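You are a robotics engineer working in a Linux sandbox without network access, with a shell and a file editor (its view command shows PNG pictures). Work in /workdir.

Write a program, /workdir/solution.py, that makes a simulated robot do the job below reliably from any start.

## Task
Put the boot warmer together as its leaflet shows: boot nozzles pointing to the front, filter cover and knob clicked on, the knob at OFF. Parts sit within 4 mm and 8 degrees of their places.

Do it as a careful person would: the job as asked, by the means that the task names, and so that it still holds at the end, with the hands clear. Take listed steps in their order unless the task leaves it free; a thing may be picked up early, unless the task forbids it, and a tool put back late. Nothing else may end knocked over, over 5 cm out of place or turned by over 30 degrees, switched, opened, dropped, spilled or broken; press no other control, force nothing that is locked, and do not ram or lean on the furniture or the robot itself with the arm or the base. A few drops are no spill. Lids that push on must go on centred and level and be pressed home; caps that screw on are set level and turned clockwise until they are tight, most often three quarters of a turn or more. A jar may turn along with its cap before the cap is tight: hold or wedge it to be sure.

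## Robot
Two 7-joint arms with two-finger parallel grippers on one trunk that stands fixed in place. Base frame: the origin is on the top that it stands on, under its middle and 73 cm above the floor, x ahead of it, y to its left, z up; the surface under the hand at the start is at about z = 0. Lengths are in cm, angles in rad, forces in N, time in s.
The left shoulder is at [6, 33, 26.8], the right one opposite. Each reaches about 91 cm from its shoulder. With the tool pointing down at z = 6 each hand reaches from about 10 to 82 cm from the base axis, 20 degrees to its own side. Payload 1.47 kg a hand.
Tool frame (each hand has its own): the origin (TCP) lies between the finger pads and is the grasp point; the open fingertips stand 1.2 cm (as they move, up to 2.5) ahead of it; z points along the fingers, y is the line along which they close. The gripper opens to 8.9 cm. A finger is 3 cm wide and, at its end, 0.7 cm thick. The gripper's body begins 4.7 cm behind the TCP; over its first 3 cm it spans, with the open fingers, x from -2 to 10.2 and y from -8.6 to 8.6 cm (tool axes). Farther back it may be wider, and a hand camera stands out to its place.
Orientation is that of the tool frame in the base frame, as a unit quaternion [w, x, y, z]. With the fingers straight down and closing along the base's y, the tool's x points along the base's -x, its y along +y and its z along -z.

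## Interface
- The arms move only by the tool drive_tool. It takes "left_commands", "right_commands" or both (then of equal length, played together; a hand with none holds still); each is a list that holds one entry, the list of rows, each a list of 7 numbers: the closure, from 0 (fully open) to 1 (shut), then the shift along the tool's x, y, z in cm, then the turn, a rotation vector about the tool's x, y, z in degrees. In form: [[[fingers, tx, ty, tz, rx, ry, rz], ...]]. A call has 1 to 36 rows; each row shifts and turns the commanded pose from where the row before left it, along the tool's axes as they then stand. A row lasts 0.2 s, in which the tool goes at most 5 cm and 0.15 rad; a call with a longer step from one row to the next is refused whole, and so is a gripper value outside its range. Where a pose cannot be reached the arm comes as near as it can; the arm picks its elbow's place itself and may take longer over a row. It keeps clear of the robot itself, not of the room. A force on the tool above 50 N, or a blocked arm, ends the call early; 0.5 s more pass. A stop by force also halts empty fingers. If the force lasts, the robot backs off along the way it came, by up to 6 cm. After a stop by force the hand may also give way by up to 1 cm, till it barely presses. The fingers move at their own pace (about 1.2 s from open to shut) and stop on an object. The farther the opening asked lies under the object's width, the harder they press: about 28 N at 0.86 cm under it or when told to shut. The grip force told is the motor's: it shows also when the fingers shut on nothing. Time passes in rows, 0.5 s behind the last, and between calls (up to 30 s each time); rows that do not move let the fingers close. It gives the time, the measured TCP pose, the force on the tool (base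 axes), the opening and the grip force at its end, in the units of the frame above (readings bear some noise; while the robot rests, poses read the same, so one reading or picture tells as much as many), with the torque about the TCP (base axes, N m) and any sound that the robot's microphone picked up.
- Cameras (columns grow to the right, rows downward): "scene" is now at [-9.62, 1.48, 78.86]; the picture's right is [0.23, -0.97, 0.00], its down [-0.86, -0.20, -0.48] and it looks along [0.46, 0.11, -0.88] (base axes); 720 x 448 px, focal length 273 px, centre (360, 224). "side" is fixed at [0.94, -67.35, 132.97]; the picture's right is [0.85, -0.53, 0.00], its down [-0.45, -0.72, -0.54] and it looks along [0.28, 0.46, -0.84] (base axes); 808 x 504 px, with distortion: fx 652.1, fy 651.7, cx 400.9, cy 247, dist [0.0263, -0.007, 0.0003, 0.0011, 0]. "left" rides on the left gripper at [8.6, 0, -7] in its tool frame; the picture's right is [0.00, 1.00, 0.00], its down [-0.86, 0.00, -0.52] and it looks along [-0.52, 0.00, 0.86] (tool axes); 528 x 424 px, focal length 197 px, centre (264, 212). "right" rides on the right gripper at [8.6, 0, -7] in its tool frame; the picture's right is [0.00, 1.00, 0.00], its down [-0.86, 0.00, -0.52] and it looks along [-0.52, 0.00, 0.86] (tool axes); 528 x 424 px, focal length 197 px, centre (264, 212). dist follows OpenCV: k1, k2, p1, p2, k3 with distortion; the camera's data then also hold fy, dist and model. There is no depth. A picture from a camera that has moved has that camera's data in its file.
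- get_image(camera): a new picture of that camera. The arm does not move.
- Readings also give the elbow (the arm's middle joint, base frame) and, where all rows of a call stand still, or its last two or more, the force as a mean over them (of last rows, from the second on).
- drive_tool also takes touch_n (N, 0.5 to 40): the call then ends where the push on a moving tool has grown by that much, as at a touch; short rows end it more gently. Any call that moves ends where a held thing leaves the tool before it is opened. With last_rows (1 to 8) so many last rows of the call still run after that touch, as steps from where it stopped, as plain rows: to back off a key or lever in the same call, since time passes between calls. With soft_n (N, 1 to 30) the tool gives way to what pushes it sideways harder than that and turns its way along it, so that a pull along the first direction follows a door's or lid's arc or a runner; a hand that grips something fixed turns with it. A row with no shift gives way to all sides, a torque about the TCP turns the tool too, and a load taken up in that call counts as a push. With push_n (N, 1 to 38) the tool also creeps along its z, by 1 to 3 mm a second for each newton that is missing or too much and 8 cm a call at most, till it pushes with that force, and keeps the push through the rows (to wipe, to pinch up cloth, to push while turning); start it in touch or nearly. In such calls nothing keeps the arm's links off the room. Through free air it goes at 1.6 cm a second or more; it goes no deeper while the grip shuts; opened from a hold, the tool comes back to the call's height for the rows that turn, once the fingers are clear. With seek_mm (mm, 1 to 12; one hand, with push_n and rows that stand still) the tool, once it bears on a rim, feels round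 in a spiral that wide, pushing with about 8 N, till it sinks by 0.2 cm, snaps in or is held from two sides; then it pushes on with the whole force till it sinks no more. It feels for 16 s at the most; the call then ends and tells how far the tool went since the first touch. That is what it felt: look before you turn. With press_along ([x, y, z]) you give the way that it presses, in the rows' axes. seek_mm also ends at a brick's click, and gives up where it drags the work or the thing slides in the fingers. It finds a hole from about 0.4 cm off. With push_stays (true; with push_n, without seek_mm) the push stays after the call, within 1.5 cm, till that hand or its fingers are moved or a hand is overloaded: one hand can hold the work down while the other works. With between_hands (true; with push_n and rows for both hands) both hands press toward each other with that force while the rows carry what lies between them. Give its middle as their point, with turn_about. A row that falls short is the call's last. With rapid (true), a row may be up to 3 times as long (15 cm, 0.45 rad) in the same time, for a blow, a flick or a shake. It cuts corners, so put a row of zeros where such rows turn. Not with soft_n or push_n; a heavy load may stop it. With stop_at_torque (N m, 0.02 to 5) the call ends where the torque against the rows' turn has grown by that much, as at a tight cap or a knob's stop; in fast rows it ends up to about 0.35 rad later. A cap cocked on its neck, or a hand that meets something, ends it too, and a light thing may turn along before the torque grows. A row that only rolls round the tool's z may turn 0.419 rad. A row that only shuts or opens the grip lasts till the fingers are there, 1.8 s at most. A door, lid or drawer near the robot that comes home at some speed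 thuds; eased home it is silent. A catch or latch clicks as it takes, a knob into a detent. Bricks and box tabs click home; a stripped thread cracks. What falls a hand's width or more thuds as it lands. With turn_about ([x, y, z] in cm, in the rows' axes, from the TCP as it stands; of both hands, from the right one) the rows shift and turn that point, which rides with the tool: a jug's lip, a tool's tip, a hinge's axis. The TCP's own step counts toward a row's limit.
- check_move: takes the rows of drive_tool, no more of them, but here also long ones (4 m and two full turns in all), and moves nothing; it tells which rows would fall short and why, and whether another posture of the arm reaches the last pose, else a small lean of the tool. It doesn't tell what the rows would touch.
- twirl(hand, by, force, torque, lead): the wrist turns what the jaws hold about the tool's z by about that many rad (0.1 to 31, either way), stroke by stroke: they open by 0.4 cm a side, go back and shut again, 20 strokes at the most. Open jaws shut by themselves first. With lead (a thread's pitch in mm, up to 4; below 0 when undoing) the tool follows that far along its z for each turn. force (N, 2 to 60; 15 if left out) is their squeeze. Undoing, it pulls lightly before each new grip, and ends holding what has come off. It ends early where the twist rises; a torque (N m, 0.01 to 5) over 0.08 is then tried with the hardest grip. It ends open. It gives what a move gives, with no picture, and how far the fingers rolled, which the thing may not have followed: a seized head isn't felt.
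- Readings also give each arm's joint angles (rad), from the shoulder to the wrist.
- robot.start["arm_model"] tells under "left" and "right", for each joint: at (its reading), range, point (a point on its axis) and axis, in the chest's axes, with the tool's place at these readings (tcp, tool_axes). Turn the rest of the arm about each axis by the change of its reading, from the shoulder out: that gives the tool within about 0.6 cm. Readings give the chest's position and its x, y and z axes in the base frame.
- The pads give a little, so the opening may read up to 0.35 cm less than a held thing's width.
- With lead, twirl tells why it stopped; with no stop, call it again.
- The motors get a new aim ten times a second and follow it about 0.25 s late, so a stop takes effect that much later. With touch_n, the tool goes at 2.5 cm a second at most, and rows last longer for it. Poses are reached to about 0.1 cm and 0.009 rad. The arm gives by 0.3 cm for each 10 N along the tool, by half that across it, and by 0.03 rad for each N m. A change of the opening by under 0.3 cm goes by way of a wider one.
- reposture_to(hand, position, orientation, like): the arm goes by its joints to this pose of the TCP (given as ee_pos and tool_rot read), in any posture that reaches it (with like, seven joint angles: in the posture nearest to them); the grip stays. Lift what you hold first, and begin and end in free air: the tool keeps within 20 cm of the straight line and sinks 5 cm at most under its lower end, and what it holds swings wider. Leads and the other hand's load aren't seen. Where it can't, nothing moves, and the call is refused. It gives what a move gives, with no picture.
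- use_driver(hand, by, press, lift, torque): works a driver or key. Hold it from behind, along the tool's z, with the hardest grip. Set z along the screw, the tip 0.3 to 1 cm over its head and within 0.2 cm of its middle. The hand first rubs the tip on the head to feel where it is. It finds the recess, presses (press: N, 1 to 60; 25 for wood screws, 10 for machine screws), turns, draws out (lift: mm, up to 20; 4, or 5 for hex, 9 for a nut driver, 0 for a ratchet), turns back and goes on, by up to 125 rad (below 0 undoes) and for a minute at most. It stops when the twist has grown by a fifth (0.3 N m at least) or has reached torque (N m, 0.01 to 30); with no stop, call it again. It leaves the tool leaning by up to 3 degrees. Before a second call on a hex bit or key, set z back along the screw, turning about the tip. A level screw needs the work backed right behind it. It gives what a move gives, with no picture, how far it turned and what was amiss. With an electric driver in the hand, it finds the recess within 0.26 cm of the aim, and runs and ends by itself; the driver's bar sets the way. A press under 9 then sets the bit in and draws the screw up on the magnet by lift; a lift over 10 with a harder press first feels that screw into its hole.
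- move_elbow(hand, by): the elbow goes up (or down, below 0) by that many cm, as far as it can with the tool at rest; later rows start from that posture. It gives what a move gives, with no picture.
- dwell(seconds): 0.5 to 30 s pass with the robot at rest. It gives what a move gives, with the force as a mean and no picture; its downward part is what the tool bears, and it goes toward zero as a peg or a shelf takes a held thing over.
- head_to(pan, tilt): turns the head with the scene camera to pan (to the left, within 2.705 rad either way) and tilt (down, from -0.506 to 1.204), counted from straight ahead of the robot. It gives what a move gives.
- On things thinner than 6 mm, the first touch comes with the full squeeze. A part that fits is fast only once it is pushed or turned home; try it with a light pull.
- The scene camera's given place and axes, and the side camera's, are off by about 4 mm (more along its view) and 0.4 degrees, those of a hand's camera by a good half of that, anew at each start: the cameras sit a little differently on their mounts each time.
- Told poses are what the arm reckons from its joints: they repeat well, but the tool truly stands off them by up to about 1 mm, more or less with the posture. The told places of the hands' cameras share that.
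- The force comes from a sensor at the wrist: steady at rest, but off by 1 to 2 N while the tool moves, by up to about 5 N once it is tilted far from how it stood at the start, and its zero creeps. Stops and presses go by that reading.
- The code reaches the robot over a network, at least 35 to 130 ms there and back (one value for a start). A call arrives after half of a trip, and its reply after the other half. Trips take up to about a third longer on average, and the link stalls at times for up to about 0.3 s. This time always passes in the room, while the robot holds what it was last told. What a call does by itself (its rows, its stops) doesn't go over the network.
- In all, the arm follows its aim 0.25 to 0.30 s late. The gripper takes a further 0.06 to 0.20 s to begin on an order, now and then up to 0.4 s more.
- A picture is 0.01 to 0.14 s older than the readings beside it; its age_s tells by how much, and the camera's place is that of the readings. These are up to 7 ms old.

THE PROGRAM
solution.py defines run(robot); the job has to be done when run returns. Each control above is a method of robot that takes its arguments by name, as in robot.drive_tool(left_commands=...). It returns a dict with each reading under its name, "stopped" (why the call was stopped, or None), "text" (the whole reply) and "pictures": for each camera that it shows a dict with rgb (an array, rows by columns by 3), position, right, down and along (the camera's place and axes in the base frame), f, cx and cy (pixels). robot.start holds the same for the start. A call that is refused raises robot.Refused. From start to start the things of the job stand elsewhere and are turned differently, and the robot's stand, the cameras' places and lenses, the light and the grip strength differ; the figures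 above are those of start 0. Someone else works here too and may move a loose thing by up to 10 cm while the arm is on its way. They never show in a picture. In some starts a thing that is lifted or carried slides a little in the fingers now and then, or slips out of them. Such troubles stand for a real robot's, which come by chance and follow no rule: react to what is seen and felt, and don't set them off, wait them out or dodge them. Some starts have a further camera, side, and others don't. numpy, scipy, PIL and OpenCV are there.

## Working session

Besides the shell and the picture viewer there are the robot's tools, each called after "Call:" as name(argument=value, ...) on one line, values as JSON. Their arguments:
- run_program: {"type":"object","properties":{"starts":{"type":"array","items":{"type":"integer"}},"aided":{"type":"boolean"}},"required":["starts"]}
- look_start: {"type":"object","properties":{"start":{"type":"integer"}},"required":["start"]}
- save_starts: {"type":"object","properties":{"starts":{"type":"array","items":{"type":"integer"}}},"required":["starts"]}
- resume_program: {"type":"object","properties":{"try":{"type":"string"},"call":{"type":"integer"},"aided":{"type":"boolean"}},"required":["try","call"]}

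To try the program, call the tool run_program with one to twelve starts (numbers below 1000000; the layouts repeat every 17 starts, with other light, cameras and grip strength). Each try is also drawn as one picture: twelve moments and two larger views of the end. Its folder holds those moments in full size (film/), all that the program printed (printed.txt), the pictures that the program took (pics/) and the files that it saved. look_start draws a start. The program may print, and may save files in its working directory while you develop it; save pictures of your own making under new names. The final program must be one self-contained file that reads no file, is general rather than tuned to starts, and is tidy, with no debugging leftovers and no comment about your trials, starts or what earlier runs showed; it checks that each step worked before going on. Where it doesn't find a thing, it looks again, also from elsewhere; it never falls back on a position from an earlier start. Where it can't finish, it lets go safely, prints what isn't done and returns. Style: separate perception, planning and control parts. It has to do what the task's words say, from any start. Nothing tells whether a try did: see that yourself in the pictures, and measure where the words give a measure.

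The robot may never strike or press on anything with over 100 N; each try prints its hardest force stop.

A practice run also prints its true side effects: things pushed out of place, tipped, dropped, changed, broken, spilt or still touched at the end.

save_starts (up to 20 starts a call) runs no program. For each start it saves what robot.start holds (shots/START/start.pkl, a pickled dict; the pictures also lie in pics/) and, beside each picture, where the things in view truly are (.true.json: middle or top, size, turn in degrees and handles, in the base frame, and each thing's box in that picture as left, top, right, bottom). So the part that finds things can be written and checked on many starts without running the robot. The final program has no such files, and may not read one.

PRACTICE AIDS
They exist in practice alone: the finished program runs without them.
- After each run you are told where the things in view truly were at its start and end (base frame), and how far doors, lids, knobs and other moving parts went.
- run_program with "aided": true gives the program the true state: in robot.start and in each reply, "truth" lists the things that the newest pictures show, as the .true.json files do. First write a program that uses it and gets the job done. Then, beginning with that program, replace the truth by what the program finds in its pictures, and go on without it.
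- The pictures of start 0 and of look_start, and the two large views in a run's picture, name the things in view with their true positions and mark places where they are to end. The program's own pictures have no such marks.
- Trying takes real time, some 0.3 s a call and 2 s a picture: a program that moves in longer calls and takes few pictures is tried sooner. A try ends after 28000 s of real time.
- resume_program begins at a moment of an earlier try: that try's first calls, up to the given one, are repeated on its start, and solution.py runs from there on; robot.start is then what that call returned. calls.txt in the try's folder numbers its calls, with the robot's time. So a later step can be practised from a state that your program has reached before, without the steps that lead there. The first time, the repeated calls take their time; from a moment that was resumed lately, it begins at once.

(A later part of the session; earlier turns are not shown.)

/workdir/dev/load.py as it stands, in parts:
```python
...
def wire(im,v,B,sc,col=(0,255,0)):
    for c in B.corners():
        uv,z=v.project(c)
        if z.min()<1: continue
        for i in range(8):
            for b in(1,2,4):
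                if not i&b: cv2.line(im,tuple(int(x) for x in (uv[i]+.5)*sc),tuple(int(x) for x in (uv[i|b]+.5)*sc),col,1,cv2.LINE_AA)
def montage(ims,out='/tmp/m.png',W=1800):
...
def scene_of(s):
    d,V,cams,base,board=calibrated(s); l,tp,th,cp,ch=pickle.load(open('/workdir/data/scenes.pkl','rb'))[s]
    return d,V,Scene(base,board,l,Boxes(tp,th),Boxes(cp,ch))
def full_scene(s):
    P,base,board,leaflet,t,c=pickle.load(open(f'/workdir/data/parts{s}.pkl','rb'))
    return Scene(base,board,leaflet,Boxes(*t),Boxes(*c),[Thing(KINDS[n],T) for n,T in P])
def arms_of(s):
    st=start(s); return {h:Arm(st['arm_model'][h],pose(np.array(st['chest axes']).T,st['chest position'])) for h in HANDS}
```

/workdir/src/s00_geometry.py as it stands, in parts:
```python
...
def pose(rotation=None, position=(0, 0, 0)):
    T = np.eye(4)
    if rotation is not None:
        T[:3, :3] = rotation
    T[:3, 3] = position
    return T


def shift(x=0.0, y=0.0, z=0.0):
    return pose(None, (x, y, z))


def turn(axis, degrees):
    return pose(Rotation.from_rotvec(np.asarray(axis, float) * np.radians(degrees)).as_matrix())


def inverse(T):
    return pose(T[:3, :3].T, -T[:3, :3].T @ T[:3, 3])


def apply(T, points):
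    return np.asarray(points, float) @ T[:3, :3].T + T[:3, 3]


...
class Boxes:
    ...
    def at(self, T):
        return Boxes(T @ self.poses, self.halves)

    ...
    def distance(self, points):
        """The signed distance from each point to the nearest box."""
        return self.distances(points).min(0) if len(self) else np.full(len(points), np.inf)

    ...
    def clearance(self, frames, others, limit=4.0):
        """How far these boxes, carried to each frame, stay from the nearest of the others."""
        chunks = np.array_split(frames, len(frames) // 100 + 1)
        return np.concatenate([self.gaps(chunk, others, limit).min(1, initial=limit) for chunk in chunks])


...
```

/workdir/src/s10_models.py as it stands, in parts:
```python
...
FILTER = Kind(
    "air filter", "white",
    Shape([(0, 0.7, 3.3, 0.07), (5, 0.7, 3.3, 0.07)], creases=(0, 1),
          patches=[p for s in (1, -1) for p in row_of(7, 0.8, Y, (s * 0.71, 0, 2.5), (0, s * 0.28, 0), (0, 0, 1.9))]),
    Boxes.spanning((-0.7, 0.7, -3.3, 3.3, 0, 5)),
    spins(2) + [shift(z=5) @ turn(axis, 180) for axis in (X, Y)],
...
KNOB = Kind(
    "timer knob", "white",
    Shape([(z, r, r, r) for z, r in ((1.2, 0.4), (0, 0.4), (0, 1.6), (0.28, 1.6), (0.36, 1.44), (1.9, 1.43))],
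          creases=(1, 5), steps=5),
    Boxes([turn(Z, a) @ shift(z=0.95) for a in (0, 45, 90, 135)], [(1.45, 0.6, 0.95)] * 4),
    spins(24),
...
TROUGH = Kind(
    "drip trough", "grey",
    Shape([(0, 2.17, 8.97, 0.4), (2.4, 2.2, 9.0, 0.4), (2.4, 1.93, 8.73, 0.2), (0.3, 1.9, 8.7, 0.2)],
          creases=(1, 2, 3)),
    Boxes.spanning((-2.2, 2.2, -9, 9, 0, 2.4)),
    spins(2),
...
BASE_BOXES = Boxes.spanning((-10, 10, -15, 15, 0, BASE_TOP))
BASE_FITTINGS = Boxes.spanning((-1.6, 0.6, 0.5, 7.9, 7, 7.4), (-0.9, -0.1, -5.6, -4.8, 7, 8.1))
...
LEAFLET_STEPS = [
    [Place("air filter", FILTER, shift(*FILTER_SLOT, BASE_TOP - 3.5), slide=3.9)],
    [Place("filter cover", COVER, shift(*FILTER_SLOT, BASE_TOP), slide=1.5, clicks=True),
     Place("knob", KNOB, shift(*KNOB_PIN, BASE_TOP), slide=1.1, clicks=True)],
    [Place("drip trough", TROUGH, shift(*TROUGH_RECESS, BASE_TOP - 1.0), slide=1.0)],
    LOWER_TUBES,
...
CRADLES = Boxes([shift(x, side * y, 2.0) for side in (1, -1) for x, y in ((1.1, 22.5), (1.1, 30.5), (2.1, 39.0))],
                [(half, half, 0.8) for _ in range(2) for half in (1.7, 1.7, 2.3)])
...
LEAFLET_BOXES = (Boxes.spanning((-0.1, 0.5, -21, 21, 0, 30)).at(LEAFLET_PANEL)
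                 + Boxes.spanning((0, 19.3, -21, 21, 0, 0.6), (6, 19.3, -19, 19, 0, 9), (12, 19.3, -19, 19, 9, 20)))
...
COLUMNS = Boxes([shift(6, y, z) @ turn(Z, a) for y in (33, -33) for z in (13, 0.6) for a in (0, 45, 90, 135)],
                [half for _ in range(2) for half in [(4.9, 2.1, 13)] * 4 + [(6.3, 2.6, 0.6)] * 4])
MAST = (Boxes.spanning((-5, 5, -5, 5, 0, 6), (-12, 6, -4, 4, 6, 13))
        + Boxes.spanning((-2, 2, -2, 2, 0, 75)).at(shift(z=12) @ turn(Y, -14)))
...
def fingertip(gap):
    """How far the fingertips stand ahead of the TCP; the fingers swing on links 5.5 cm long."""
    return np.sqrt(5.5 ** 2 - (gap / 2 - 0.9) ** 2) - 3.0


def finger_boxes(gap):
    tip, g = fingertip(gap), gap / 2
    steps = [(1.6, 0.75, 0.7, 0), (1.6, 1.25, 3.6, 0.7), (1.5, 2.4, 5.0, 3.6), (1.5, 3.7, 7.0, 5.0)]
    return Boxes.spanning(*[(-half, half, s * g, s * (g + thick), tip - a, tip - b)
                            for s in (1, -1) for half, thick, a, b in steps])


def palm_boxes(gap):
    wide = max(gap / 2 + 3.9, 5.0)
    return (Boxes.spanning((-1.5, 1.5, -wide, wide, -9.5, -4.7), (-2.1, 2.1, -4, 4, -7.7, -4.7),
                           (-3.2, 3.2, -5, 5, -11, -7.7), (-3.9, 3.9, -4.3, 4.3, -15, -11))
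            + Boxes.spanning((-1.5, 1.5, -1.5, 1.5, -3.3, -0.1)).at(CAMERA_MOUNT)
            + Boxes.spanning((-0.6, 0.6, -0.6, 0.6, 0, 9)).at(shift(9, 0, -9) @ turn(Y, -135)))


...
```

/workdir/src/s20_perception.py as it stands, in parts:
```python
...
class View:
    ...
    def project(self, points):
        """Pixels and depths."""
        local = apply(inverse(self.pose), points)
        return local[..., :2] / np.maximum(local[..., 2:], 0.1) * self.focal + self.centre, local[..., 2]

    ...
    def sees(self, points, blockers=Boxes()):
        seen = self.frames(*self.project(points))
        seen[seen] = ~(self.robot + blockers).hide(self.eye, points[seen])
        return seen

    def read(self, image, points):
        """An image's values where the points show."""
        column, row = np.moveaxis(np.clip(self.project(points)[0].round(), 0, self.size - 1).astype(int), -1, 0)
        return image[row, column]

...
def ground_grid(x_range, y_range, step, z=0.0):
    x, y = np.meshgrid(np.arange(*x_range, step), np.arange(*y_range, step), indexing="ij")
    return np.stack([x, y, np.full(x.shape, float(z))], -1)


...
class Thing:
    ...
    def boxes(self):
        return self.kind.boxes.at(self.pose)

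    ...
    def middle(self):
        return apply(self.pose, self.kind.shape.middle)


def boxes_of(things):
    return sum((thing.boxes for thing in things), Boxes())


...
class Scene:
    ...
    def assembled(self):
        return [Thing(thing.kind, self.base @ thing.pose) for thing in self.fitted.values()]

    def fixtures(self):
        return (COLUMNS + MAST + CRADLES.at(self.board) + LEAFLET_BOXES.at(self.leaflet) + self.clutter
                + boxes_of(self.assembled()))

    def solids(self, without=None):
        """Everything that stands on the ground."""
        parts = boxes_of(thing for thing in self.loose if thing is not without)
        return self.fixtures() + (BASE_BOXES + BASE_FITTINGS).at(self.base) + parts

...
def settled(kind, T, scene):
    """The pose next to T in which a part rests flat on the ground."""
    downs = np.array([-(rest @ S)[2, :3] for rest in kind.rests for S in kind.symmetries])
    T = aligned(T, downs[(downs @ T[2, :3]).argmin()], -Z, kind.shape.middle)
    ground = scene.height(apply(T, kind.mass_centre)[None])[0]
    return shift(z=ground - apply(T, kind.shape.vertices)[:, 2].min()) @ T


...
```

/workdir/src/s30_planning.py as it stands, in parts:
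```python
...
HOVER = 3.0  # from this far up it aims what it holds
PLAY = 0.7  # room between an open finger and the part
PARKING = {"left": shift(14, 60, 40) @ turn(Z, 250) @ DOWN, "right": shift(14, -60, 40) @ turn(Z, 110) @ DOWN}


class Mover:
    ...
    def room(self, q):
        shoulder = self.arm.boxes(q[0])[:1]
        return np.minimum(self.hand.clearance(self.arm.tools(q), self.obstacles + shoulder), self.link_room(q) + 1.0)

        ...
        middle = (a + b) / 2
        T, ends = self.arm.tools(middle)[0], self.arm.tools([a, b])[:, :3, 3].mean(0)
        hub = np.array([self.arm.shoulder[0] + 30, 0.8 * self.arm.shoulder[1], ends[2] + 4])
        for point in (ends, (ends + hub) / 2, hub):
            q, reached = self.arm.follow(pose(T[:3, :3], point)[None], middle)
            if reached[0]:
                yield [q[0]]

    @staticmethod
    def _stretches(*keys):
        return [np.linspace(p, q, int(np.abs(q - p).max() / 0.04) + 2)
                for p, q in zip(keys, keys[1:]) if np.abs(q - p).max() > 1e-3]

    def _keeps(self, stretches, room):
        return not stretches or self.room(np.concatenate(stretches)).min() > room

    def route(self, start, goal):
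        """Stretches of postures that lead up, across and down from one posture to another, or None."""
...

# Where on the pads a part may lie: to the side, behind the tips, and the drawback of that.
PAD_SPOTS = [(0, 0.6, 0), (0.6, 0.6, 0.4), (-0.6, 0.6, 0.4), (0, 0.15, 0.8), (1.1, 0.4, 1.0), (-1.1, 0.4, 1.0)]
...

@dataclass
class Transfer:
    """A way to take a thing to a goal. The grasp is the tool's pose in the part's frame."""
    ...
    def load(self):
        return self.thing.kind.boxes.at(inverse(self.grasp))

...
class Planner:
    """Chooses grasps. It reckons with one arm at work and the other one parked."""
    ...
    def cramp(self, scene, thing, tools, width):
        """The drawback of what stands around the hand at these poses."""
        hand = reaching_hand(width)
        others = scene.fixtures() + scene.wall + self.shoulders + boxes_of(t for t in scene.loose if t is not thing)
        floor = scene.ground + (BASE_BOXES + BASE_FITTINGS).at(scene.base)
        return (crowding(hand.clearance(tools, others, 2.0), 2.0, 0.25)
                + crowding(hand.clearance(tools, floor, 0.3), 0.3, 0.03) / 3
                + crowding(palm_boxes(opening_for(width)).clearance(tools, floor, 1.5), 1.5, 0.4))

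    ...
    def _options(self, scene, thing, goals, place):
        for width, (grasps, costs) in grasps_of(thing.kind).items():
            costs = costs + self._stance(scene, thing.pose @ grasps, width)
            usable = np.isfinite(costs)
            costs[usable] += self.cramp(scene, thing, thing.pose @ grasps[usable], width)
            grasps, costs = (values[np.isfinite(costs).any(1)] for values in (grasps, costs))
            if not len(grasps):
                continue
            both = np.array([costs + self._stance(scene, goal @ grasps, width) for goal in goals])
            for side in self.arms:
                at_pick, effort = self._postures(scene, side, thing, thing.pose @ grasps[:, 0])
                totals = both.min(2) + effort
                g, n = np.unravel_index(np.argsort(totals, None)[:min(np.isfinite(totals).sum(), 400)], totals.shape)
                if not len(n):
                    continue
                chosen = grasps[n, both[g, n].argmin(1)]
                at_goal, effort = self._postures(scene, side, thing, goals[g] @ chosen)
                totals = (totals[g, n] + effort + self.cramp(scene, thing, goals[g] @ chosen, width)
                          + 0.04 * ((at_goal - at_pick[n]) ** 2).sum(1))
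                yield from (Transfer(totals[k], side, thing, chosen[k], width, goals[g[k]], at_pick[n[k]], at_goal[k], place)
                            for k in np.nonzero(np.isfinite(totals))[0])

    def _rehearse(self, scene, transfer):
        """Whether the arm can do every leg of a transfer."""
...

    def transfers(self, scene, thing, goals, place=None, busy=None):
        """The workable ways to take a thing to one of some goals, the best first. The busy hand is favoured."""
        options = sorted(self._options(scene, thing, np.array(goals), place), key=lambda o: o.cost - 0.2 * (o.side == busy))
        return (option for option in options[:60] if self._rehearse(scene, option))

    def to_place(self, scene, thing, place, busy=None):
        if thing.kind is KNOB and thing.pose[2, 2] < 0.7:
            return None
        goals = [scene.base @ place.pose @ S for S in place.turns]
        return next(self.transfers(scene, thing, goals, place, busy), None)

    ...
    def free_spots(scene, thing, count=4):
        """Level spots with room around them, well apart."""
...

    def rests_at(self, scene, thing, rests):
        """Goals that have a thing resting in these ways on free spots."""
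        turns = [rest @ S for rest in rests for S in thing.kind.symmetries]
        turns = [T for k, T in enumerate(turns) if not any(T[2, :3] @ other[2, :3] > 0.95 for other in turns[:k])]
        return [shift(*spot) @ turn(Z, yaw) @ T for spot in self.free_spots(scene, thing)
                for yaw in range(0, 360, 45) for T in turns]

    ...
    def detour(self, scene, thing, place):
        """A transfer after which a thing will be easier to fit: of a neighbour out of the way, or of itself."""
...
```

```bash
cd /workdir; cat > dev/t_plan.py <<'E'
exec(open('/workdir/dev/load.py').read())
def slant(T): return np.degrees(np.arccos(-T[2,2]))
def desc(t):
    p=t.thing.pose@t.grasp; g=t.goal@t.grasp
    return f"{t.side[0]} {t.thing.kind.name} {t.thing.middle.round(0)} cost {t.cost:.1f} w {t.width} slant {slant(p):.0f}/{slant(g):.0f} pt {apply(t.grasp,(0,0,fingertip(t.width)-0.6)).round(1)}"
for s in map(int,sys.argv[1:]):
    scene=full_scene(s); P=Planner(arms_of(s)); t0=time.time(); busy=None; out=[]
    for step in LEAFLET_STEPS:
        for place in step:
            for attempt in range(4):
                t1=time.time()
                c=[P.to_place(scene,th,place,busy) for th in scene.loose if th.kind is place.kind]; c=[x for x in c if x]
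                if c:
                    t=min(c,key=lambda x:x.cost); busy=t.side
                    if t.cost>2.2 or time.time()-t1>8: out.append(f"  {place.name}: {desc(t)} {time.time()-t1:.0f}s")
                    scene.loose.remove(t.thing); scene.fitted[place]=Thing(place.kind,inverse(scene.base)@t.goal); break
                th=[th for th in scene.loose if th.kind is place.kind][0]
                t=P.detour(scene,th,place)
                if t is None: out.append(f'  {place.name}: STUCK {th.middle.round(0)} {th.pose[2,:3].round(2)}'); scene.loose.remove(th); scene.fitted[place]=Thing(place.kind,place.pose); break
                out.append(f"  {place.name}: DETOUR {desc(t)} -> {t.goal[:3,3].round(0)} up {t.goal[2,:3].round(1)} {time.time()-t1:.0f}s"); t.thing.pose=t.goal
    print('==',s,round(time.time()-t0)); print('\n'.join(out),flush=True)
E
export OMP_NUM_THREADS=1 OPENBLAS_NUM_THREADS=1
(timeout 550 python dev/t_plan.py 0 1 2 3 4 5 6 7 8 > /tmp/o1 2>&1 & timeout 550 python dev/t_plan.py 9 10 11 12 13 14 15 16 > /tmp/o2 2>&1; wait); cat /tmp/o1 /tmp/o2
```

```text
== 0 46
  air filter: l air filter [27. 37.  4.] cost 2.8 w 1.4 slant 30/30 pt [ 0.  -0.9  5.4] 2s
  filter cover: DETOUR r glove paddle [33. 21.  6.] cost 0.1 w 1.8 slant 0/0 pt [0.  0.  6.6] -> [ 52. -50.   0.] up [0. 0. 1.] 5s
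  drip trough: l drip trough [ 23. -27.   2.] cost 4.0 w 4.4 slant 15/15 pt [ 0.  -2.1  2.3] 5s
  right upper boot tube: l boot tube [35. 55.  2.] cost 2.5 w 4.2 slant 45/45 pt [0.  0.  8.4] 1s
  right glove paddle: DETOUR r glove paddle [ 65. -37.   1.] cost 2.2 w 5.2 slant 24/24 pt [0.3 0.  6.1] -> [ 59. -57.   2.] up [ 1.   0.  -0.1] 4s
  right glove paddle: r glove paddle [ 62. -60.   1.] cost 11.3 w 5.2 slant 6/90 pt [0. 0. 5.] 2s
== 1 26
  filter cover: r filter cover [29. 15.  2.] cost 2.5 w 3.0 slant 15/15 pt [0.  0.  1.2] 1s
  drip trough: r drip trough [ 22. -39.   2.] cost 3.8 w 4.4 slant 30/30 pt [0.  0.9 2.6] 1s
  right upper boot tube: r boot tube [ 36. -61.   2.] cost 3.9 w 4.2 slant 30/60 pt [0. 0. 6.] 1s
== 2 25
  air filter: l air filter [27. 37.  4.] cost 3.1 w 6.6 slant 15/15 pt [0.1 0.  4.8] 1s
  drip trough: l drip trough [ 27. -25.   2.] cost 3.6 w 4.4 slant 0/0 pt [ 0.  -2.6  1.8] 1s
  right glove paddle: l glove paddle [17. 26.  5.] cost 4.1 w 5.2 slant 30/30 pt [0.  0.  7.2] 1s
/workdir/dev/t_plan.py:2: RuntimeWarning: invalid value encountered in arccos
  def slant(T): return np.degrees(np.arccos(-T[2,2]))
== 3 41
  drip trough: DETOUR r drip trough [20. -4.  1.] cost 11.0 w 2.4 slant 2/90 pt [0.5 4.  1.2] -> [ 53. -52.   9.] up [0. 1. 0.] 6s
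  drip trough: r drip trough [ 54. -52.   9.] cost 13.9 w 4.4 slant 14/75 pt [0.  6.4 3. ] 1s
  right upper boot tube: DETOUR l boot tube [63. 48.  2.] cost 0.3 w 4.2 slant 0/nan pt [0.  0.  3.8] -> [56. 48.  2.] up [1. 0. 0.] 4s
  right upper boot tube: l boot tube [62. 48.  2.] cost 9.1 w 4.2 slant nan/90 pt [0.  0.  8.4] 1s
  right glove tube: STUCK [15. 25.  1.] [ 1.  0. -0.]
  left glove paddle: l glove paddle [19. 37.  5.] cost 3.0 w 1.8 slant 45/45 pt [ 0.  -0.4  7.2] 1s
  right glove paddle: DETOUR r glove paddle [ 61. -23.   1.] cost 1.2 w 5.2 slant 9/9 pt [0.  0.  5.6] -> [ 51. -55.   2.] up [ 1.   0.  -0.1] 10s
  right glove paddle: DETOUR r glove paddle [ 54. -58.   1.] cost 6.1 w 5.2 slant 21/75 pt [0.2 0.  5. ] -> [ 60. -34.   0.] up [0. 0. 1.] 3s
== 4 45
  filter cover: r filter cover [27. 21.  2.] cost 3.5 w 8.2 slant 15/15 pt [0.  0.  1.2] 0s
  drip trough: DETOUR l boot tube [ 32. -24.   7.] cost 0.1 w 4.2 slant 0/0 pt [0.  0.  8.4] -> [62. 38.  0.] up [0. 0. 1.] 8s
  drip trough: r drip trough [ 18. -23.   2.] cost 4.2 w 4.4 slant 28/30 pt [0.  0.9 2.6] 1s
  left glove tube: r glove tube [ 47. -33.   6.] cost 1.0 w 3.0 slant 15/15 pt [0.  0.  4.8] 18s
== 5 26
  drip trough: r drip trough [ 25. -34.   2.] cost 3.2 w 4.4 slant 15/15 pt [ 0.  -0.1  2.3] 1s
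  right glove tube: r glove tube [ 17. -25.   5.] cost 3.5 w 3.0 slant 45/45 pt [0.  0.  4.8] 1s
== 6 31
  air filter: l air filter [27. 37.  4.] cost 3.1 w 6.6 slant 15/15 pt [0.1 0.  4.8] 1s
  drip trough: r drip trough [ 17. -19.   1.] cost 3.5 w 4.4 slant 30/30 pt [ 0.  -0.9  2.6] 1s
  right upper boot tube: l boot tube [11. 21.  2.] cost 4.1 w 4.2 slant 45/45 pt [0.  0.  9.3] 1s
  left glove tube: r glove tube [ 57. -34.   5.] cost 0.6 w 3.0 slant 15/15 pt [0.  0.  4.8] 12s
  right glove paddle: l glove paddle [26. 52.  1.] cost 5.6 w 5.2 slant 66/30 pt [1.1 0.  6. ] 1s
== 7 33
  air filter: l air filter [27. 37.  4.] cost 2.8 w 1.4 slant 30/30 pt [ 0.  -0.9  5.4] 1s
  drip trough: l drip trough [ 22. -25.   2.] cost 3.4 w 4.4 slant 15/15 pt [ 0.  -0.1  2.3] 1s
  left glove tube: l glove tube [57. 38.  5.] cost 0.4 w 3.0 slant 15/15 pt [0.  0.  7.2] 9s
== 8 22
  filter cover: r filter cover [27. 20.  2.] cost 2.7 w 3.0 slant 15/15 pt [0.  0.  1.2] 0s
  drip trough: r drip trough [ 23. -29.   2.] cost 3.4 w 4.4 slant 30/30 pt [0.  0.9 2.6] 1s
  right glove paddle: DETOUR r glove paddle [ 59. -35.   1.] cost 1.2 w 5.2 slant 9/9 pt [0.  0.  6.4] -> [ 60. -46.   2.] up [ 1.   0.  -0.1] 3s
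  right glove paddle: r glove paddle [ 60. -51.   1.] cost 7.1 w 5.2 slant 36/60 pt [0.7 0.  6.3] 0s
== 9 46
  drip trough: DETOUR r drip trough [ 17. -12.   2.] cost 4.0 w 2.4 slant 27/60 pt [0.  0.  1.2] -> [ 57. -57.   9.] up [ 0. -1.  0.] 11s
  drip trough: r drip trough [ 56. -58.   9.] cost 5.4 w 4.4 slant 59/30 pt [0.  0.9 2.6] 2s
  right upper boot tube: DETOUR r boot tube [ 12. -24.   2.] cost 6.2 w 4.2 slant 45/45 pt [0.9 0.  6.6] -> [ 56. -44.   2.] up [1. 0. 0.] 4s
  right upper boot tube: r boot tube [ 52. -40.   2.] cost 3.4 w 4.2 slant 45/45 pt [0. 0. 6.] 1s
== 10 29
  drip trough: l drip trough [ 27. -35.   2.] cost 5.6 w 4.4 slant 0/0 pt [0.  7.1 1.8] 1s
== 11 31
  filter cover: r filter cover [27. 25.  2.] cost 3.0 w 3.0 slant 0/0 pt [0.  3.6 1.2] 0s
  knob: DETOUR r boot tube [ 32. -45.   5.] cost 0.2 w 4.2 slant 15/15 pt [0.  0.  8.4] -> [ 52. -50.   0.] up [0. 0. 1.] 3s
  drip trough: r drip trough [ 19. -41.   2.] cost 7.0 w 4.4 slant 34/30 pt [0.  3.1 2.6] 1s
  right glove paddle: l glove paddle [30. 55.  1.] cost 5.5 w 5.2 slant 66/30 pt [1.1 0.  6. ] 2s
== 12 27
  filter cover: r filter cover [27.  5.  2.] cost 3.6 w 3.0 slant 0/0 pt [ 0.  -3.6  1.2] 0s
  drip trough: r drip trough [ 18. -51.   2.] cost 3.9 w 4.4 slant 25/30 pt [0.  0.9 2.6] 1s
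  right upper boot tube: r boot tube [11. -6.  2.] cost 11.6 w 4.2 slant 0/90 pt [0.  0.  4.2] 1s
  right glove paddle: r glove paddle [ 17. -28.   5.] cost 2.7 w 1.8 slant 45/45 pt [0.  0.  6.6] 1s
== 13 26
  drip trough: r drip trough [ 19. -19.   2.] cost 3.4 w 4.4 slant 25/30 pt [0.  0.9 2.6] 2s
== 14 34
  filter cover: r filter cover [27. 25.  2.] cost 2.3 w 3.0 slant 15/15 pt [ 0.  -1.5  1.2] 0s
  left glove tube: l glove tube [42. 32.  6.] cost 0.3 w 3.0 slant 15/15 pt [0.  0.  7.2] 11s
== 15 24
  drip trough: l drip trough [ 27. -35.   2.] cost 3.2 w 4.4 slant 15/15 pt [0.  0.1 2.3] 1s
  right glove tube: DETOUR r glove tube [ 16. -27.   1.] cost 5.8 w 3.0 slant 45/45 pt [0.4 0.  3. ] -> [ 48. -63.   2.] up [1. 0. 0.] 4s
  right glove tube: r glove tube [ 52. -60.   2.] cost 3.0 w 3.0 slant 30/60 pt [0.  0.  7.2] 0s
  right glove paddle: STUCK [64. 16.  1.] [ 0.99  0.   -0.11]
== 16 36
  drip trough: r drip trough [ 18. -37.   1.] cost 6.5 w 4.4 slant 30/30 pt [ 0.  -3.1  2.6] 0s
  right glove tube: l glove tube [34. 43.  5.] cost 1.0 w 3.0 slant 30/30 pt [0.  0.  7.2] 12s
  right glove paddle: l glove paddle [24. 39.  6.] cost 3.2 w 5.2 slant 30/30 pt [0.  0.  7.2] 1s
```

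```bash
cd /workdir; cat > /tmp/a.py <<'E'
exec(open('/workdir/dev/load.py').read())
ims=[]
for s,c in ((15,(64,16,1)),(3,(15,25,1)),(15,(16,-27,1))):
    d,V,_=scene_of(s); scene=full_scene(s); c=np.array(c,float)
    th=min(scene.loose,key=lambda t:np.linalg.norm(t.middle-c)); print(th.pose.round(2),th.middle,scene.leaflet[:3,3])
    vs=[v for v in V if v.sees(c[None],scene.solids(th))[0]]; vs.sort(key=lambda v:np.linalg.norm(v.eye-c))
    for v in vs[:3]:
        im=cv2.resize(v.rgb[:,:,::-1],None,fx=3,fy=3,interpolation=cv2.INTER_CUBIC); wire(im,v,LEAFLET_BOXES.at(scene.leaflet)+COLUMNS[4:5]+COLUMNS[12:13],3)
        p=v.project(c)[0]; x0,y0=np.maximum(p-(100,80),0).astype(int)*3; ims.append(im[y0:y0+480,x0:x0+600])
montage(ims,W=1800)
E
python /tmp/a.py
```

```text
[[ 0.11  0.21  0.97 58.94]
 [ 0.02 -0.98  0.21 15.18]
 [ 0.99  0.   -0.11  1.79]
 [ 0.    0.    0.    1.  ]] [63.55 16.18  1.26] [55.04 -7.95 -0.08]
[[-0.    0.09 -1.   19.97]
 [-0.    1.    0.09 25.05]
 [ 1.    0.   -0.    1.5 ]
 [ 0.    0.    0.    1.  ]] [15.19 25.46  1.5 ] [55.14 11.98 -0.03]
[[  0.     0.78  -0.62  19.31]
 [  0.     0.62   0.78 -30.7 ]
 [  1.    -0.    -0.     1.5 ]
 [  0.     0.     0.     1.  ]] [ 16.31 -26.95   1.5 ] [55.04 -7.95 -0.08]
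```

View /tmp/m.png

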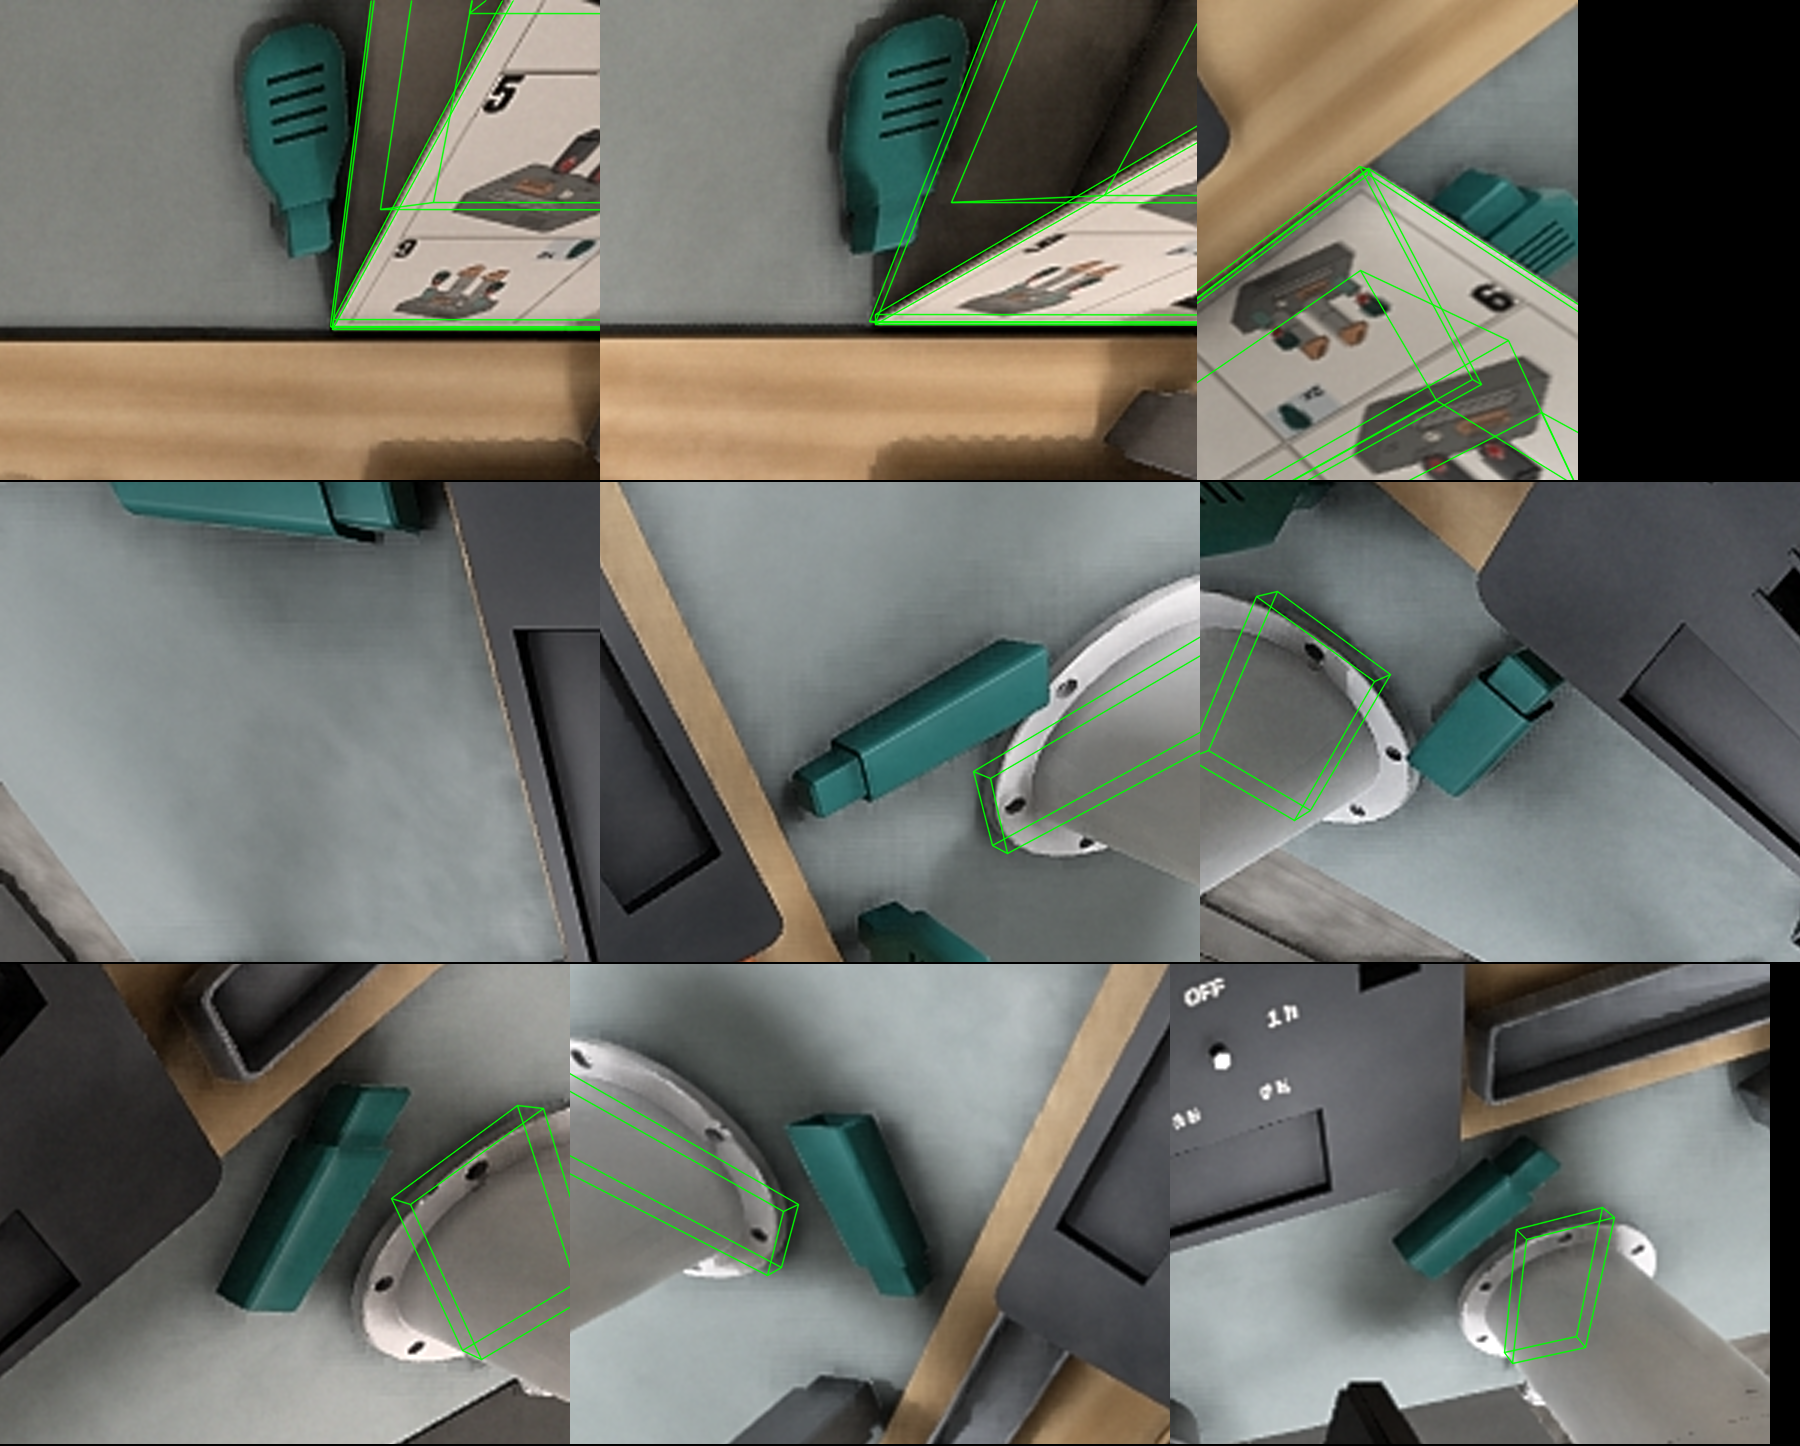

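```bash
cd /workdir; python - <<'E'
p='src/s30_planning.py'; s=open(p).read()
i=s.index('# Where on the pads'); j=s.index('@dataclass\nclass Transfer')
s=s[:i]+'''# Where on the pads a part's grip point may lie: to the side, and behind the tips.
PAD_SPOTS = [(0, 0.6), (0.6, 0.6), (-0.6, 0.6), (0, 0.15), (1.1, 0.4), (-1.1, 0.4)]


def pad_drawback(kind, grasps, width):
    """Grows as the pads bear on less of the part, and farther from the line along which it is pushed home."""
    cells = ground_grid((-1.35, 1.4), (0.15, 2.6), 0.3).reshape(-1, 3)
    pad = np.c_[cells[:, 0], cells[:, 2], fingertip(width) - cells[:, 1]]
    points = pad @ grasps[:, :3, :3].transpose(0, 2, 1) + grasps[:, None, :3, 3]
    bearing = kind.boxes.distance(points.reshape(-1, 3)).reshape(len(grasps), -1) < 0
    area = 0.09 * bearing.sum(1) + 1e-6
    centre = 0.09 * (points * bearing[..., None]).sum(1) / area[:, None]
    return np.where(area > 0.6, 3 / area + 0.4 * np.hypot(centre[:, 0], centre[:, 1]), np.inf)


@cache
def grasps_of(kind):
    """For each width: tool poses in the part's frame and their drawbacks, by approach and by spot on the pads."""
    groups = {}
    for axis, width, drawback, points in kind.grips:
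        first = X if abs(axis @ Z) > 0.9 else -Z
        for (rank, point), side, angle in itertools.product(enumerate(points), (1, -1), range(0, 360, 15)):
            z = apply(turn(axis, angle), first)
            T = pose(np.array([np.cross(side * axis, z), side * axis, z]).T, point)
            groups.setdefault(width, []).append([(T @ shift(-aside, 0, behind - fingertip(width)),
                                                  drawback + 0.05 * rank + 0.2 * abs(aside)) for aside, behind in PAD_SPOTS])
    grasps = {}
    for width, rows in groups.items():
        poses, costs = (np.array([[entry[k] for entry in row] for row in rows]) for k in (0, 1))
        flat = poses.reshape(-1, 4, 4)
        free = ((palm_boxes(width).clearance(flat, kind.boxes, 1) > 0.6)
                & (finger_boxes(width + 0.3).clearance(flat, kind.boxes, 1) > 0))
        grasps[width] = poses, costs + np.where(free, pad_drawback(kind, flat, width), np.inf).reshape(costs.shape)
    return grasps


def crowding(room, wanted, least):
    """The drawback of having so little room."""
    return np.where(room > least, 3 * np.maximum(1 - room / wanted, 0) ** 2, np.inf)


'''+s[j:]
s=s.replace('''        others = scene.fixtures() + scene.wall + self.shoulders + boxes_of(t for t in scene.loose if t is not thing)
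        floor = scene.ground + (BASE_BOXES + BASE_FITTINGS).at(scene.base)
        return (crowding(hand.clearance(tools, others, 2.0), 2.0, 0.25)
''','''        others = scene.fixtures() + scene.wall + self.shoulders + boxes_of(t for t in scene.loose if t is not thing)
        floor = scene.ground + (BASE_BOXES + BASE_FITTINGS).at(scene.base)
        return (crowding(hand.clearance(tools, others, 1.5), 1.5, 0.25)
                + crowding(hand.clearance(tools, boxes_of(scene.assembled()), 0.8), 0.8, 0.15)
''')
s=s.replace('''                totals = both.min(2) + effort
                g, n = np.unravel_index(np.argsort(totals, None)[:min(np.isfinite(totals).sum(), 400)], totals.shape)
''','''                totals = both.min(2) + effort
                ranks = totals.argsort(1).argsort(1)
                g, n = np.nonzero(np.isfinite(totals) & (ranks < max(400 // len(goals), 25)))
''')
i=s.index('    def transfers(self'); j=s.index('    @staticmethod\n    def free_spots')
s=s[:i]+'''    def _best(self, scene, options, rank=lambda option: option.cost):
        """The best of some transfers that works."""
        return next((option for option in sorted(options, key=rank)[:40] if self._rehearse(scene, option)), None)

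    def _fittings(self, scene, thing, place):
        if thing.kind is KNOB and thing.pose[2, 2] < 0.7:
            return []
        return list(self._options(scene, thing, np.array([scene.base @ place.pose @ S for S in place.turns]), place))

'''+s[j:]
i=s.index('    def rests_at(self')
s=s[:i]+'''    def _set_downs(self, scene, thing, rest):
        """Transfers that leave a thing resting in a certain way on a free spot."""
        turns = [rest @ S for S in thing.kind.symmetries]
        turns = [T for k, T in enumerate(turns) if not any(T[2, :3] @ other[2, :3] > 0.95 for other in turns[:k])]
        goals = [shift(*spot) @ turn(Z, yaw) @ T for spot in self.free_spots(scene, thing)
                 for yaw in range(0, 360, 45) for T in turns]
        return list(self._options(scene, thing, np.array(goals), None)) if goals else []

    def _effort_from(self, scene, thing, T, place):
        """How hard a thing would be to fit if it lay elsewhere: at once, or after standing it up."""
        moved = Thing(thing.kind, T)
        scene = replace(scene, loose=[moved if other is thing else other for other in scene.loose])
        direct = min((option.cost for option in self._fittings(scene, moved, place)), default=np.inf)
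        return direct if direct < np.inf or T[2, 2] > 0.9 else 2 * DETOUR + 10 * np.arccos(T[2, 2])

    def _regrasp(self, scene, thing, place):
        """The best transfer that sets a thing down to be gripped anew, its cost including what follows."""
        now = max(thing.kind.rests, key=lambda rest: max((rest @ S)[2, :3] @ thing.pose[2, :3] for S in thing.kind.symmetries))
        candidates = []
        for rest in sorted(thing.kind.rests, key=lambda rest: (rest is not now and rest[2, 2] < 0.99, -rest[2, 2])):
            if rest is not now and rest[2, 2] < 0.99 and min((c.cost for c in candidates), default=np.inf) < 4 * DETOUR:
                break
            by_heading = {}
            for option in sorted(self._set_downs(scene, thing, rest), key=lambda option: option.cost):
                by_heading.setdefault(() if rest[2, 2] > 0.99 else tuple(option.goal[:2, 2].round(1)), []).append(option)
            for options in by_heading.values():
                best = self._best(scene, options[:8])
                if best:
                    candidates.append(replace(best, cost=best.cost + DETOUR + self._effort_from(scene, thing, best.goal, place)))
        return min(candidates, key=lambda option: option.cost, default=None)

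    def _clearing(self, scene, thing, place):
        """The best transfer that takes a neighbour out of a thing's way, its cost including what follows."""
        candidates = []
        for other in scene.loose:
            if other is not thing and np.linalg.norm(other.middle - thing.middle) < 14:
                cleared = replace(scene, loose=[t for t in scene.loose if t is not other])
                effort = self._effort_from(cleared, thing, thing.pose, place)
                best = self._best(scene, self._set_downs(scene, other, other.kind.rests[0])) if effort < 2 * DETOUR else None
                if best:
                    candidates.append(replace(best, cost=best.cost + DETOUR + effort))
        return min(candidates, key=lambda option: option.cost, default=None)

    def next_transfer(self, scene, place, busy):
        """What to do next to fill a place: fit a part, or first make that easier. The busy hand is favoured."""
        things = [thing for thing in scene.loose if thing.kind is place.kind]
        options = [option for thing in things for option in self._fittings(scene, thing, place)]
        plans = [self._best(scene, options, lambda option: option.cost - 0.2 * (option.side == busy))]
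        for detour, thing in itertools.product((self._clearing, self._regrasp), things):
            if min((plan.cost for plan in plans if plan), default=np.inf) > 2 * DETOUR:
                plans.append(detour(scene, thing, place))
        return min((plan for plan in plans if plan), key=lambda plan: plan.cost, default=None)
'''
s=s.replace("PLAY = 0.7  # room between an open finger and the part\n","PLAY = 0.7  # room between an open finger and the part\nDETOUR = 2.5  # the drawback of handling a part once more\n")
open(p,'w').write(s)
p='src/s20_perception.py'; s=open(p).read()
s=s.replace('''        return (COLUMNS + MAST + CRADLES.at(self.board) + LEAFLET_BOXES.at(self.leaflet) + self.clutter
                + boxes_of(self.assembled()))
''','''        return COLUMNS + MAST + CRADLES.at(self.board) + LEAFLET_BOXES.at(self.leaflet) + self.clutter
''')
s=s.replace("parts = boxes_of(thing for thing in self.loose if thing is not without)","parts = boxes_of(thing for thing in self.loose + self.assembled() if thing is not without)")
open(p,'w').write(s)
E
cat > dev/t_plan.py <<'E'
exec(open('/workdir/dev/load.py').read())
def slant(T): return np.degrees(np.arccos(np.clip(-T[2,2],-1,1)))
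def desc(t):
    p=t.thing.pose@t.grasp; g=t.goal@t.grasp
    return f"{t.side[0]} {t.thing.kind.name} {t.thing.middle.round(0)} cost {t.cost:.1f} w {t.width} slant {slant(p):.0f}/{slant(g):.0f} pt {apply(t.grasp,(0,0,fingertip(t.width)-0.6)).round(1)}"
for s in map(int,sys.argv[1:]):
    scene=full_scene(s); P=Planner(arms_of(s)); t0=time.time(); busy=None; out=[]
    for th in scene.loose:
        if th.kind in(TROUGH,FILTER) and 0.3>abs(th.pose[2,2]) or th.kind is FILTER:
            long=th.pose[:3,1]; th.pose=settled(th.kind,pose(np.array([np.cross(long,Z),long,Z]).T,th.middle-th.kind.shape.middle),scene)
            if th.kind is TROUGH: th.pose[2,3]=1.2
    for step in LEAFLET_STEPS:
        for place in step:
            for attempt in range(4):
                t1=time.time(); t=P.next_transfer(scene,place,busy)
                if t is None:
                    th=[th for th in scene.loose if th.kind is place.kind][0]
                    out.append(f'  {place.name}: STUCK {th.middle.round(0)} {th.pose[2,:3].round(2)}')
                    pickle.dump(([(x.kind.name,x.pose) for x in scene.loose],[(p.name,x.pose) for p,x in scene.fitted.items()]),open(f'/tmp/stuck{s}.pkl','wb'))
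                    scene.loose.remove(th); scene.fitted[place]=Thing(place.kind,place.pose); break
                busy=t.side
                if t.place:
                    if t.cost>3 or time.time()-t1>8: out.append(f"  {place.name}: {desc(t)} {time.time()-t1:.0f}s")
                    scene.loose.remove(t.thing); scene.fitted[place]=Thing(place.kind,inverse(scene.base)@t.goal); break
                out.append(f"  {place.name}: DETOUR {desc(t)} -> {t.goal[:3,3].round(0)} axis {t.goal[:3,2].round(1)} {time.time()-t1:.0f}s"); t.thing.pose=t.goal
    print('==',s,round(time.time()-t0)); print('\n'.join(out),flush=True)
E
export OMP_NUM_THREADS=1 OPENBLAS_NUM_THREADS=1
(timeout 570 python dev/t_plan.py 0 1 2 3 4 5 6 7 8 > /tmp/o1 2>&1 & timeout 570 python dev/t_plan.py 9 10 11 12 13 14 15 16 > /tmp/o2 2>&1; wait); cat /tmp/o1 /tmp/o2
```

```text
== 0 75
  air filter: DETOUR r air filter [27. 37.  4.] cost 5.7 w 1.4 slant 15/15 pt [0.  0.  4.6] -> [ 54. -62.   0.] axis [0. 0. 1.] 19s
  filter cover: DETOUR r glove paddle [33. 21.  6.] cost 4.1 w 1.8 slant 0/0 pt [0.  0.  6.6] -> [ 52. -50.   0.] axis [0. 0. 1.] 11s
  drip trough: r drip trough [ 23. -27.   2.] cost 3.9 w 4.4 slant 15/15 pt [ 0.  -1.   2.3] 7s
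  right upper boot tube: l boot tube [35. 55.  2.] cost 3.0 w 4.2 slant 45/45 pt [0.  0.  8.4] 1s
  right glove paddle: DETOUR r glove paddle [ 65. -37.   1.] cost 11.9 w 5.2 slant 24/24 pt [0.4 0.  6.2] -> [ 55. -65.   2.] axis [-0.7 -0.7 -0.1] 9s
  right glove paddle: r glove paddle [ 52. -68.   1.] cost 6.7 w 5.2 slant 36/60 pt [0.7 0.  4.7] 7s
== 1 18
  drip trough: l drip trough [ 22. -39.   2.] cost 3.8 w 4.4 slant 15/15 pt [ 0.  -1.   2.3] 1s
  right upper boot tube: r boot tube [ 36. -61.   2.] cost 4.3 w 4.2 slant 30/60 pt [0. 0. 6.] 1s
== 2 40
  air filter: DETOUR r air filter [27. 37.  4.] cost 5.5 w 1.4 slant 15/15 pt [0.  0.  4.6] -> [ 60. -34.   0.] axis [0. 0. 1.] 14s
  right glove paddle: l glove paddle [17. 26.  5.] cost 3.8 w 5.2 slant 30/30 pt [0.  0.  7.2] 1s
== 3 49
  right upper boot tube: DETOUR l boot tube [63. 48.  2.] cost 6.7 w 4.2 slant 0/0 pt [0.  0.  3.8] -> [64. 56.  2.] axis [-0.7  0.7  0. ] 11s
  right upper boot tube: l boot tube [60. 60.  2.] cost 3.1 w 4.2 slant 45/45 pt [0.  0.  8.4] 1s
  right glove tube: STUCK [15. 25.  1.] [ 1.  0. -0.]
  left glove paddle: l glove paddle [19. 37.  5.] cost 3.3 w 1.8 slant 45/45 pt [ 0.  -0.4  7.2] 1s
  right glove paddle: DETOUR r glove paddle [ 61. -23.   1.] cost 10.4 w 5.2 slant 9/9 pt [0.  0.  6.4] -> [ 54. -53.   2.] axis [-0.  -1.  -0.1] 12s
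  right glove paddle: r glove paddle [ 54. -58.   1.] cost 6.1 w 5.2 slant 36/60 pt [0.7 0.  4.7] 7s
== 4 80
  air filter: l air filter [27. 37.  4.] cost 5.4 w 6.6 slant 15/15 pt [0.1 0.  4.8] 19s
  drip trough: DETOUR l boot tube [ 32. -24.   7.] cost 6.5 w 4.2 slant 0/0 pt [0.  0.  8.4] -> [62. 38.  0.] axis [0. 0. 1.] 24s
  drip trough: r drip trough [ 18. -23.   2.] cost 4.5 w 4.4 slant 28/30 pt [0.  0.9 2.6] 3s
  left glove tube: r glove tube [ 47. -33.   6.] cost 1.4 w 3.0 slant 15/15 pt [0.  0.  4.8] 17s
== 5 26
  right glove tube: r glove tube [ 17. -25.   5.] cost 3.1 w 3.0 slant 30/30 pt [-0.9  0.   7.9] 1s
== 6 38
  air filter: r air filter [27. 37.  4.] cost 5.0 w 1.4 slant 15/15 pt [0.  1.  5.1] 1s
  drip trough: r drip trough [ 17. -19.   1.] cost 3.0 w 4.4 slant 15/15 pt [0.  0.1 2.3] 1s
  right upper boot tube: l boot tube [11. 21.  2.] cost 4.3 w 4.2 slant 45/45 pt [0.4 0.  8.9] 1s
  left glove tube: r glove tube [ 57. -34.   5.] cost 1.0 w 3.0 slant 15/15 pt [0.  0.  4.8] 13s
  right glove paddle: l glove paddle [26. 52.  1.] cost 6.2 w 5.2 slant 66/30 pt [1.1 0.  6. ] 10s
== 7 36
  air filter: DETOUR r air filter [27. 37.  4.] cost 5.7 w 1.4 slant 15/15 pt [0.  0.  4.6] -> [ 56. -66.   0.] axis [0. 0. 1.] 13s
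== 8 29
  right glove paddle: DETOUR r glove paddle [ 59. -35.   1.] cost 11.6 w 5.2 slant 9/9 pt [0.  0.  6.4] -> [ 61. -60.   2.] axis [-0.7 -0.7 -0.1] 6s
  right glove paddle: r glove paddle [ 58. -63.   1.] cost 7.2 w 5.2 slant 51/45 pt [0.9 0.  6.6] 5s
== 9 37
  right upper boot tube: DETOUR r boot tube [ 12. -24.   2.] cost 11.6 w 4.2 slant 45/45 pt [0.9 0.  6.6] -> [ 52. -46.   2.] axis [0. 1. 0.] 11s
  right upper boot tube: r boot tube [ 52. -40.   2.] cost 3.1 w 4.2 slant 45/45 pt [0.  0.  8.4] 1s
== 10 23
  drip trough: l drip trough [ 27. -35.   2.] cost 4.8 w 4.4 slant 0/0 pt [0.  7.1 1.8] 1s
== 11 53
  air filter: DETOUR r air filter [27. 37.  4.] cost 5.9 w 1.4 slant 16/15 pt [0.  0.  4.6] -> [ 60. -34.   0.] axis [0. 0. 1.] 11s
  knob: DETOUR r boot tube [ 32. -45.   5.] cost 5.0 w 4.2 slant 15/15 pt [0.  0.  8.4] -> [ 52. -50.   0.] axis [0. 0. 1.] 10s
  drip trough: r drip trough [ 19. -41.   2.] cost 6.9 w 4.4 slant 34/30 pt [0.  3.1 2.6] 3s
  right glove paddle: l glove paddle [30. 55.  1.] cost 6.2 w 5.2 slant 66/30 pt [1.1 0.  6. ] 9s
== 12 50
  drip trough: r drip trough [ 18. -51.   2.] cost 4.1 w 4.4 slant 25/30 pt [0.  0.9 2.6] 1s
  right upper boot tube: DETOUR l boot tube [11. -6.  2.] cost 7.0 w 4.2 slant 0/0 pt [0.  0.  3.8] -> [66. 22.  2.] axis [-0.7 -0.7  0. ] 15s
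  right upper boot tube: r boot tube [62. 18.  2.] cost 3.5 w 4.2 slant 30/60 pt [0.  0.  8.4] 1s
  right glove paddle: r glove paddle [ 17. -28.   5.] cost 5.0 w 1.8 slant 60/60 pt [0.  0.  6.6] 16s
== 13 24
  drip trough: r drip trough [ 19. -19.   2.] cost 3.2 w 4.4 slant 10/15 pt [ 0.  -0.1  2.3] 3s
== 14 39
  air filter: DETOUR r air filter [27. 37.  4.] cost 6.0 w 1.4 slant 16/15 pt [0.  0.  4.6] -> [ 56. -60.   0.] axis [0. 0. 1.] 14s
== 15 27
  right glove tube: DETOUR r glove tube [ 16. -27.   1.] cost 11.8 w 3.0 slant 45/45 pt [0.4 0.  3. ] -> [ 48. -63.   2.] axis [0.7 0.7 0. ] 8s
  right glove tube: r glove tube [ 52. -60.   2.] cost 3.6 w 3.0 slant 30/60 pt [0.  0.  7.2] 1s
  right glove paddle: STUCK [64. 16.  1.] [ 0.99  0.   -0.11]
== 16 32
  drip trough: r drip trough [ 18. -37.   1.] cost 6.6 w 4.4 slant 30/30 pt [ 0.  -3.1  2.6] 2s
  right glove tube: l glove tube [34. 43.  5.] cost 1.4 w 3.0 slant 15/15 pt [ 0.  -0.1  4. ] 11s
```

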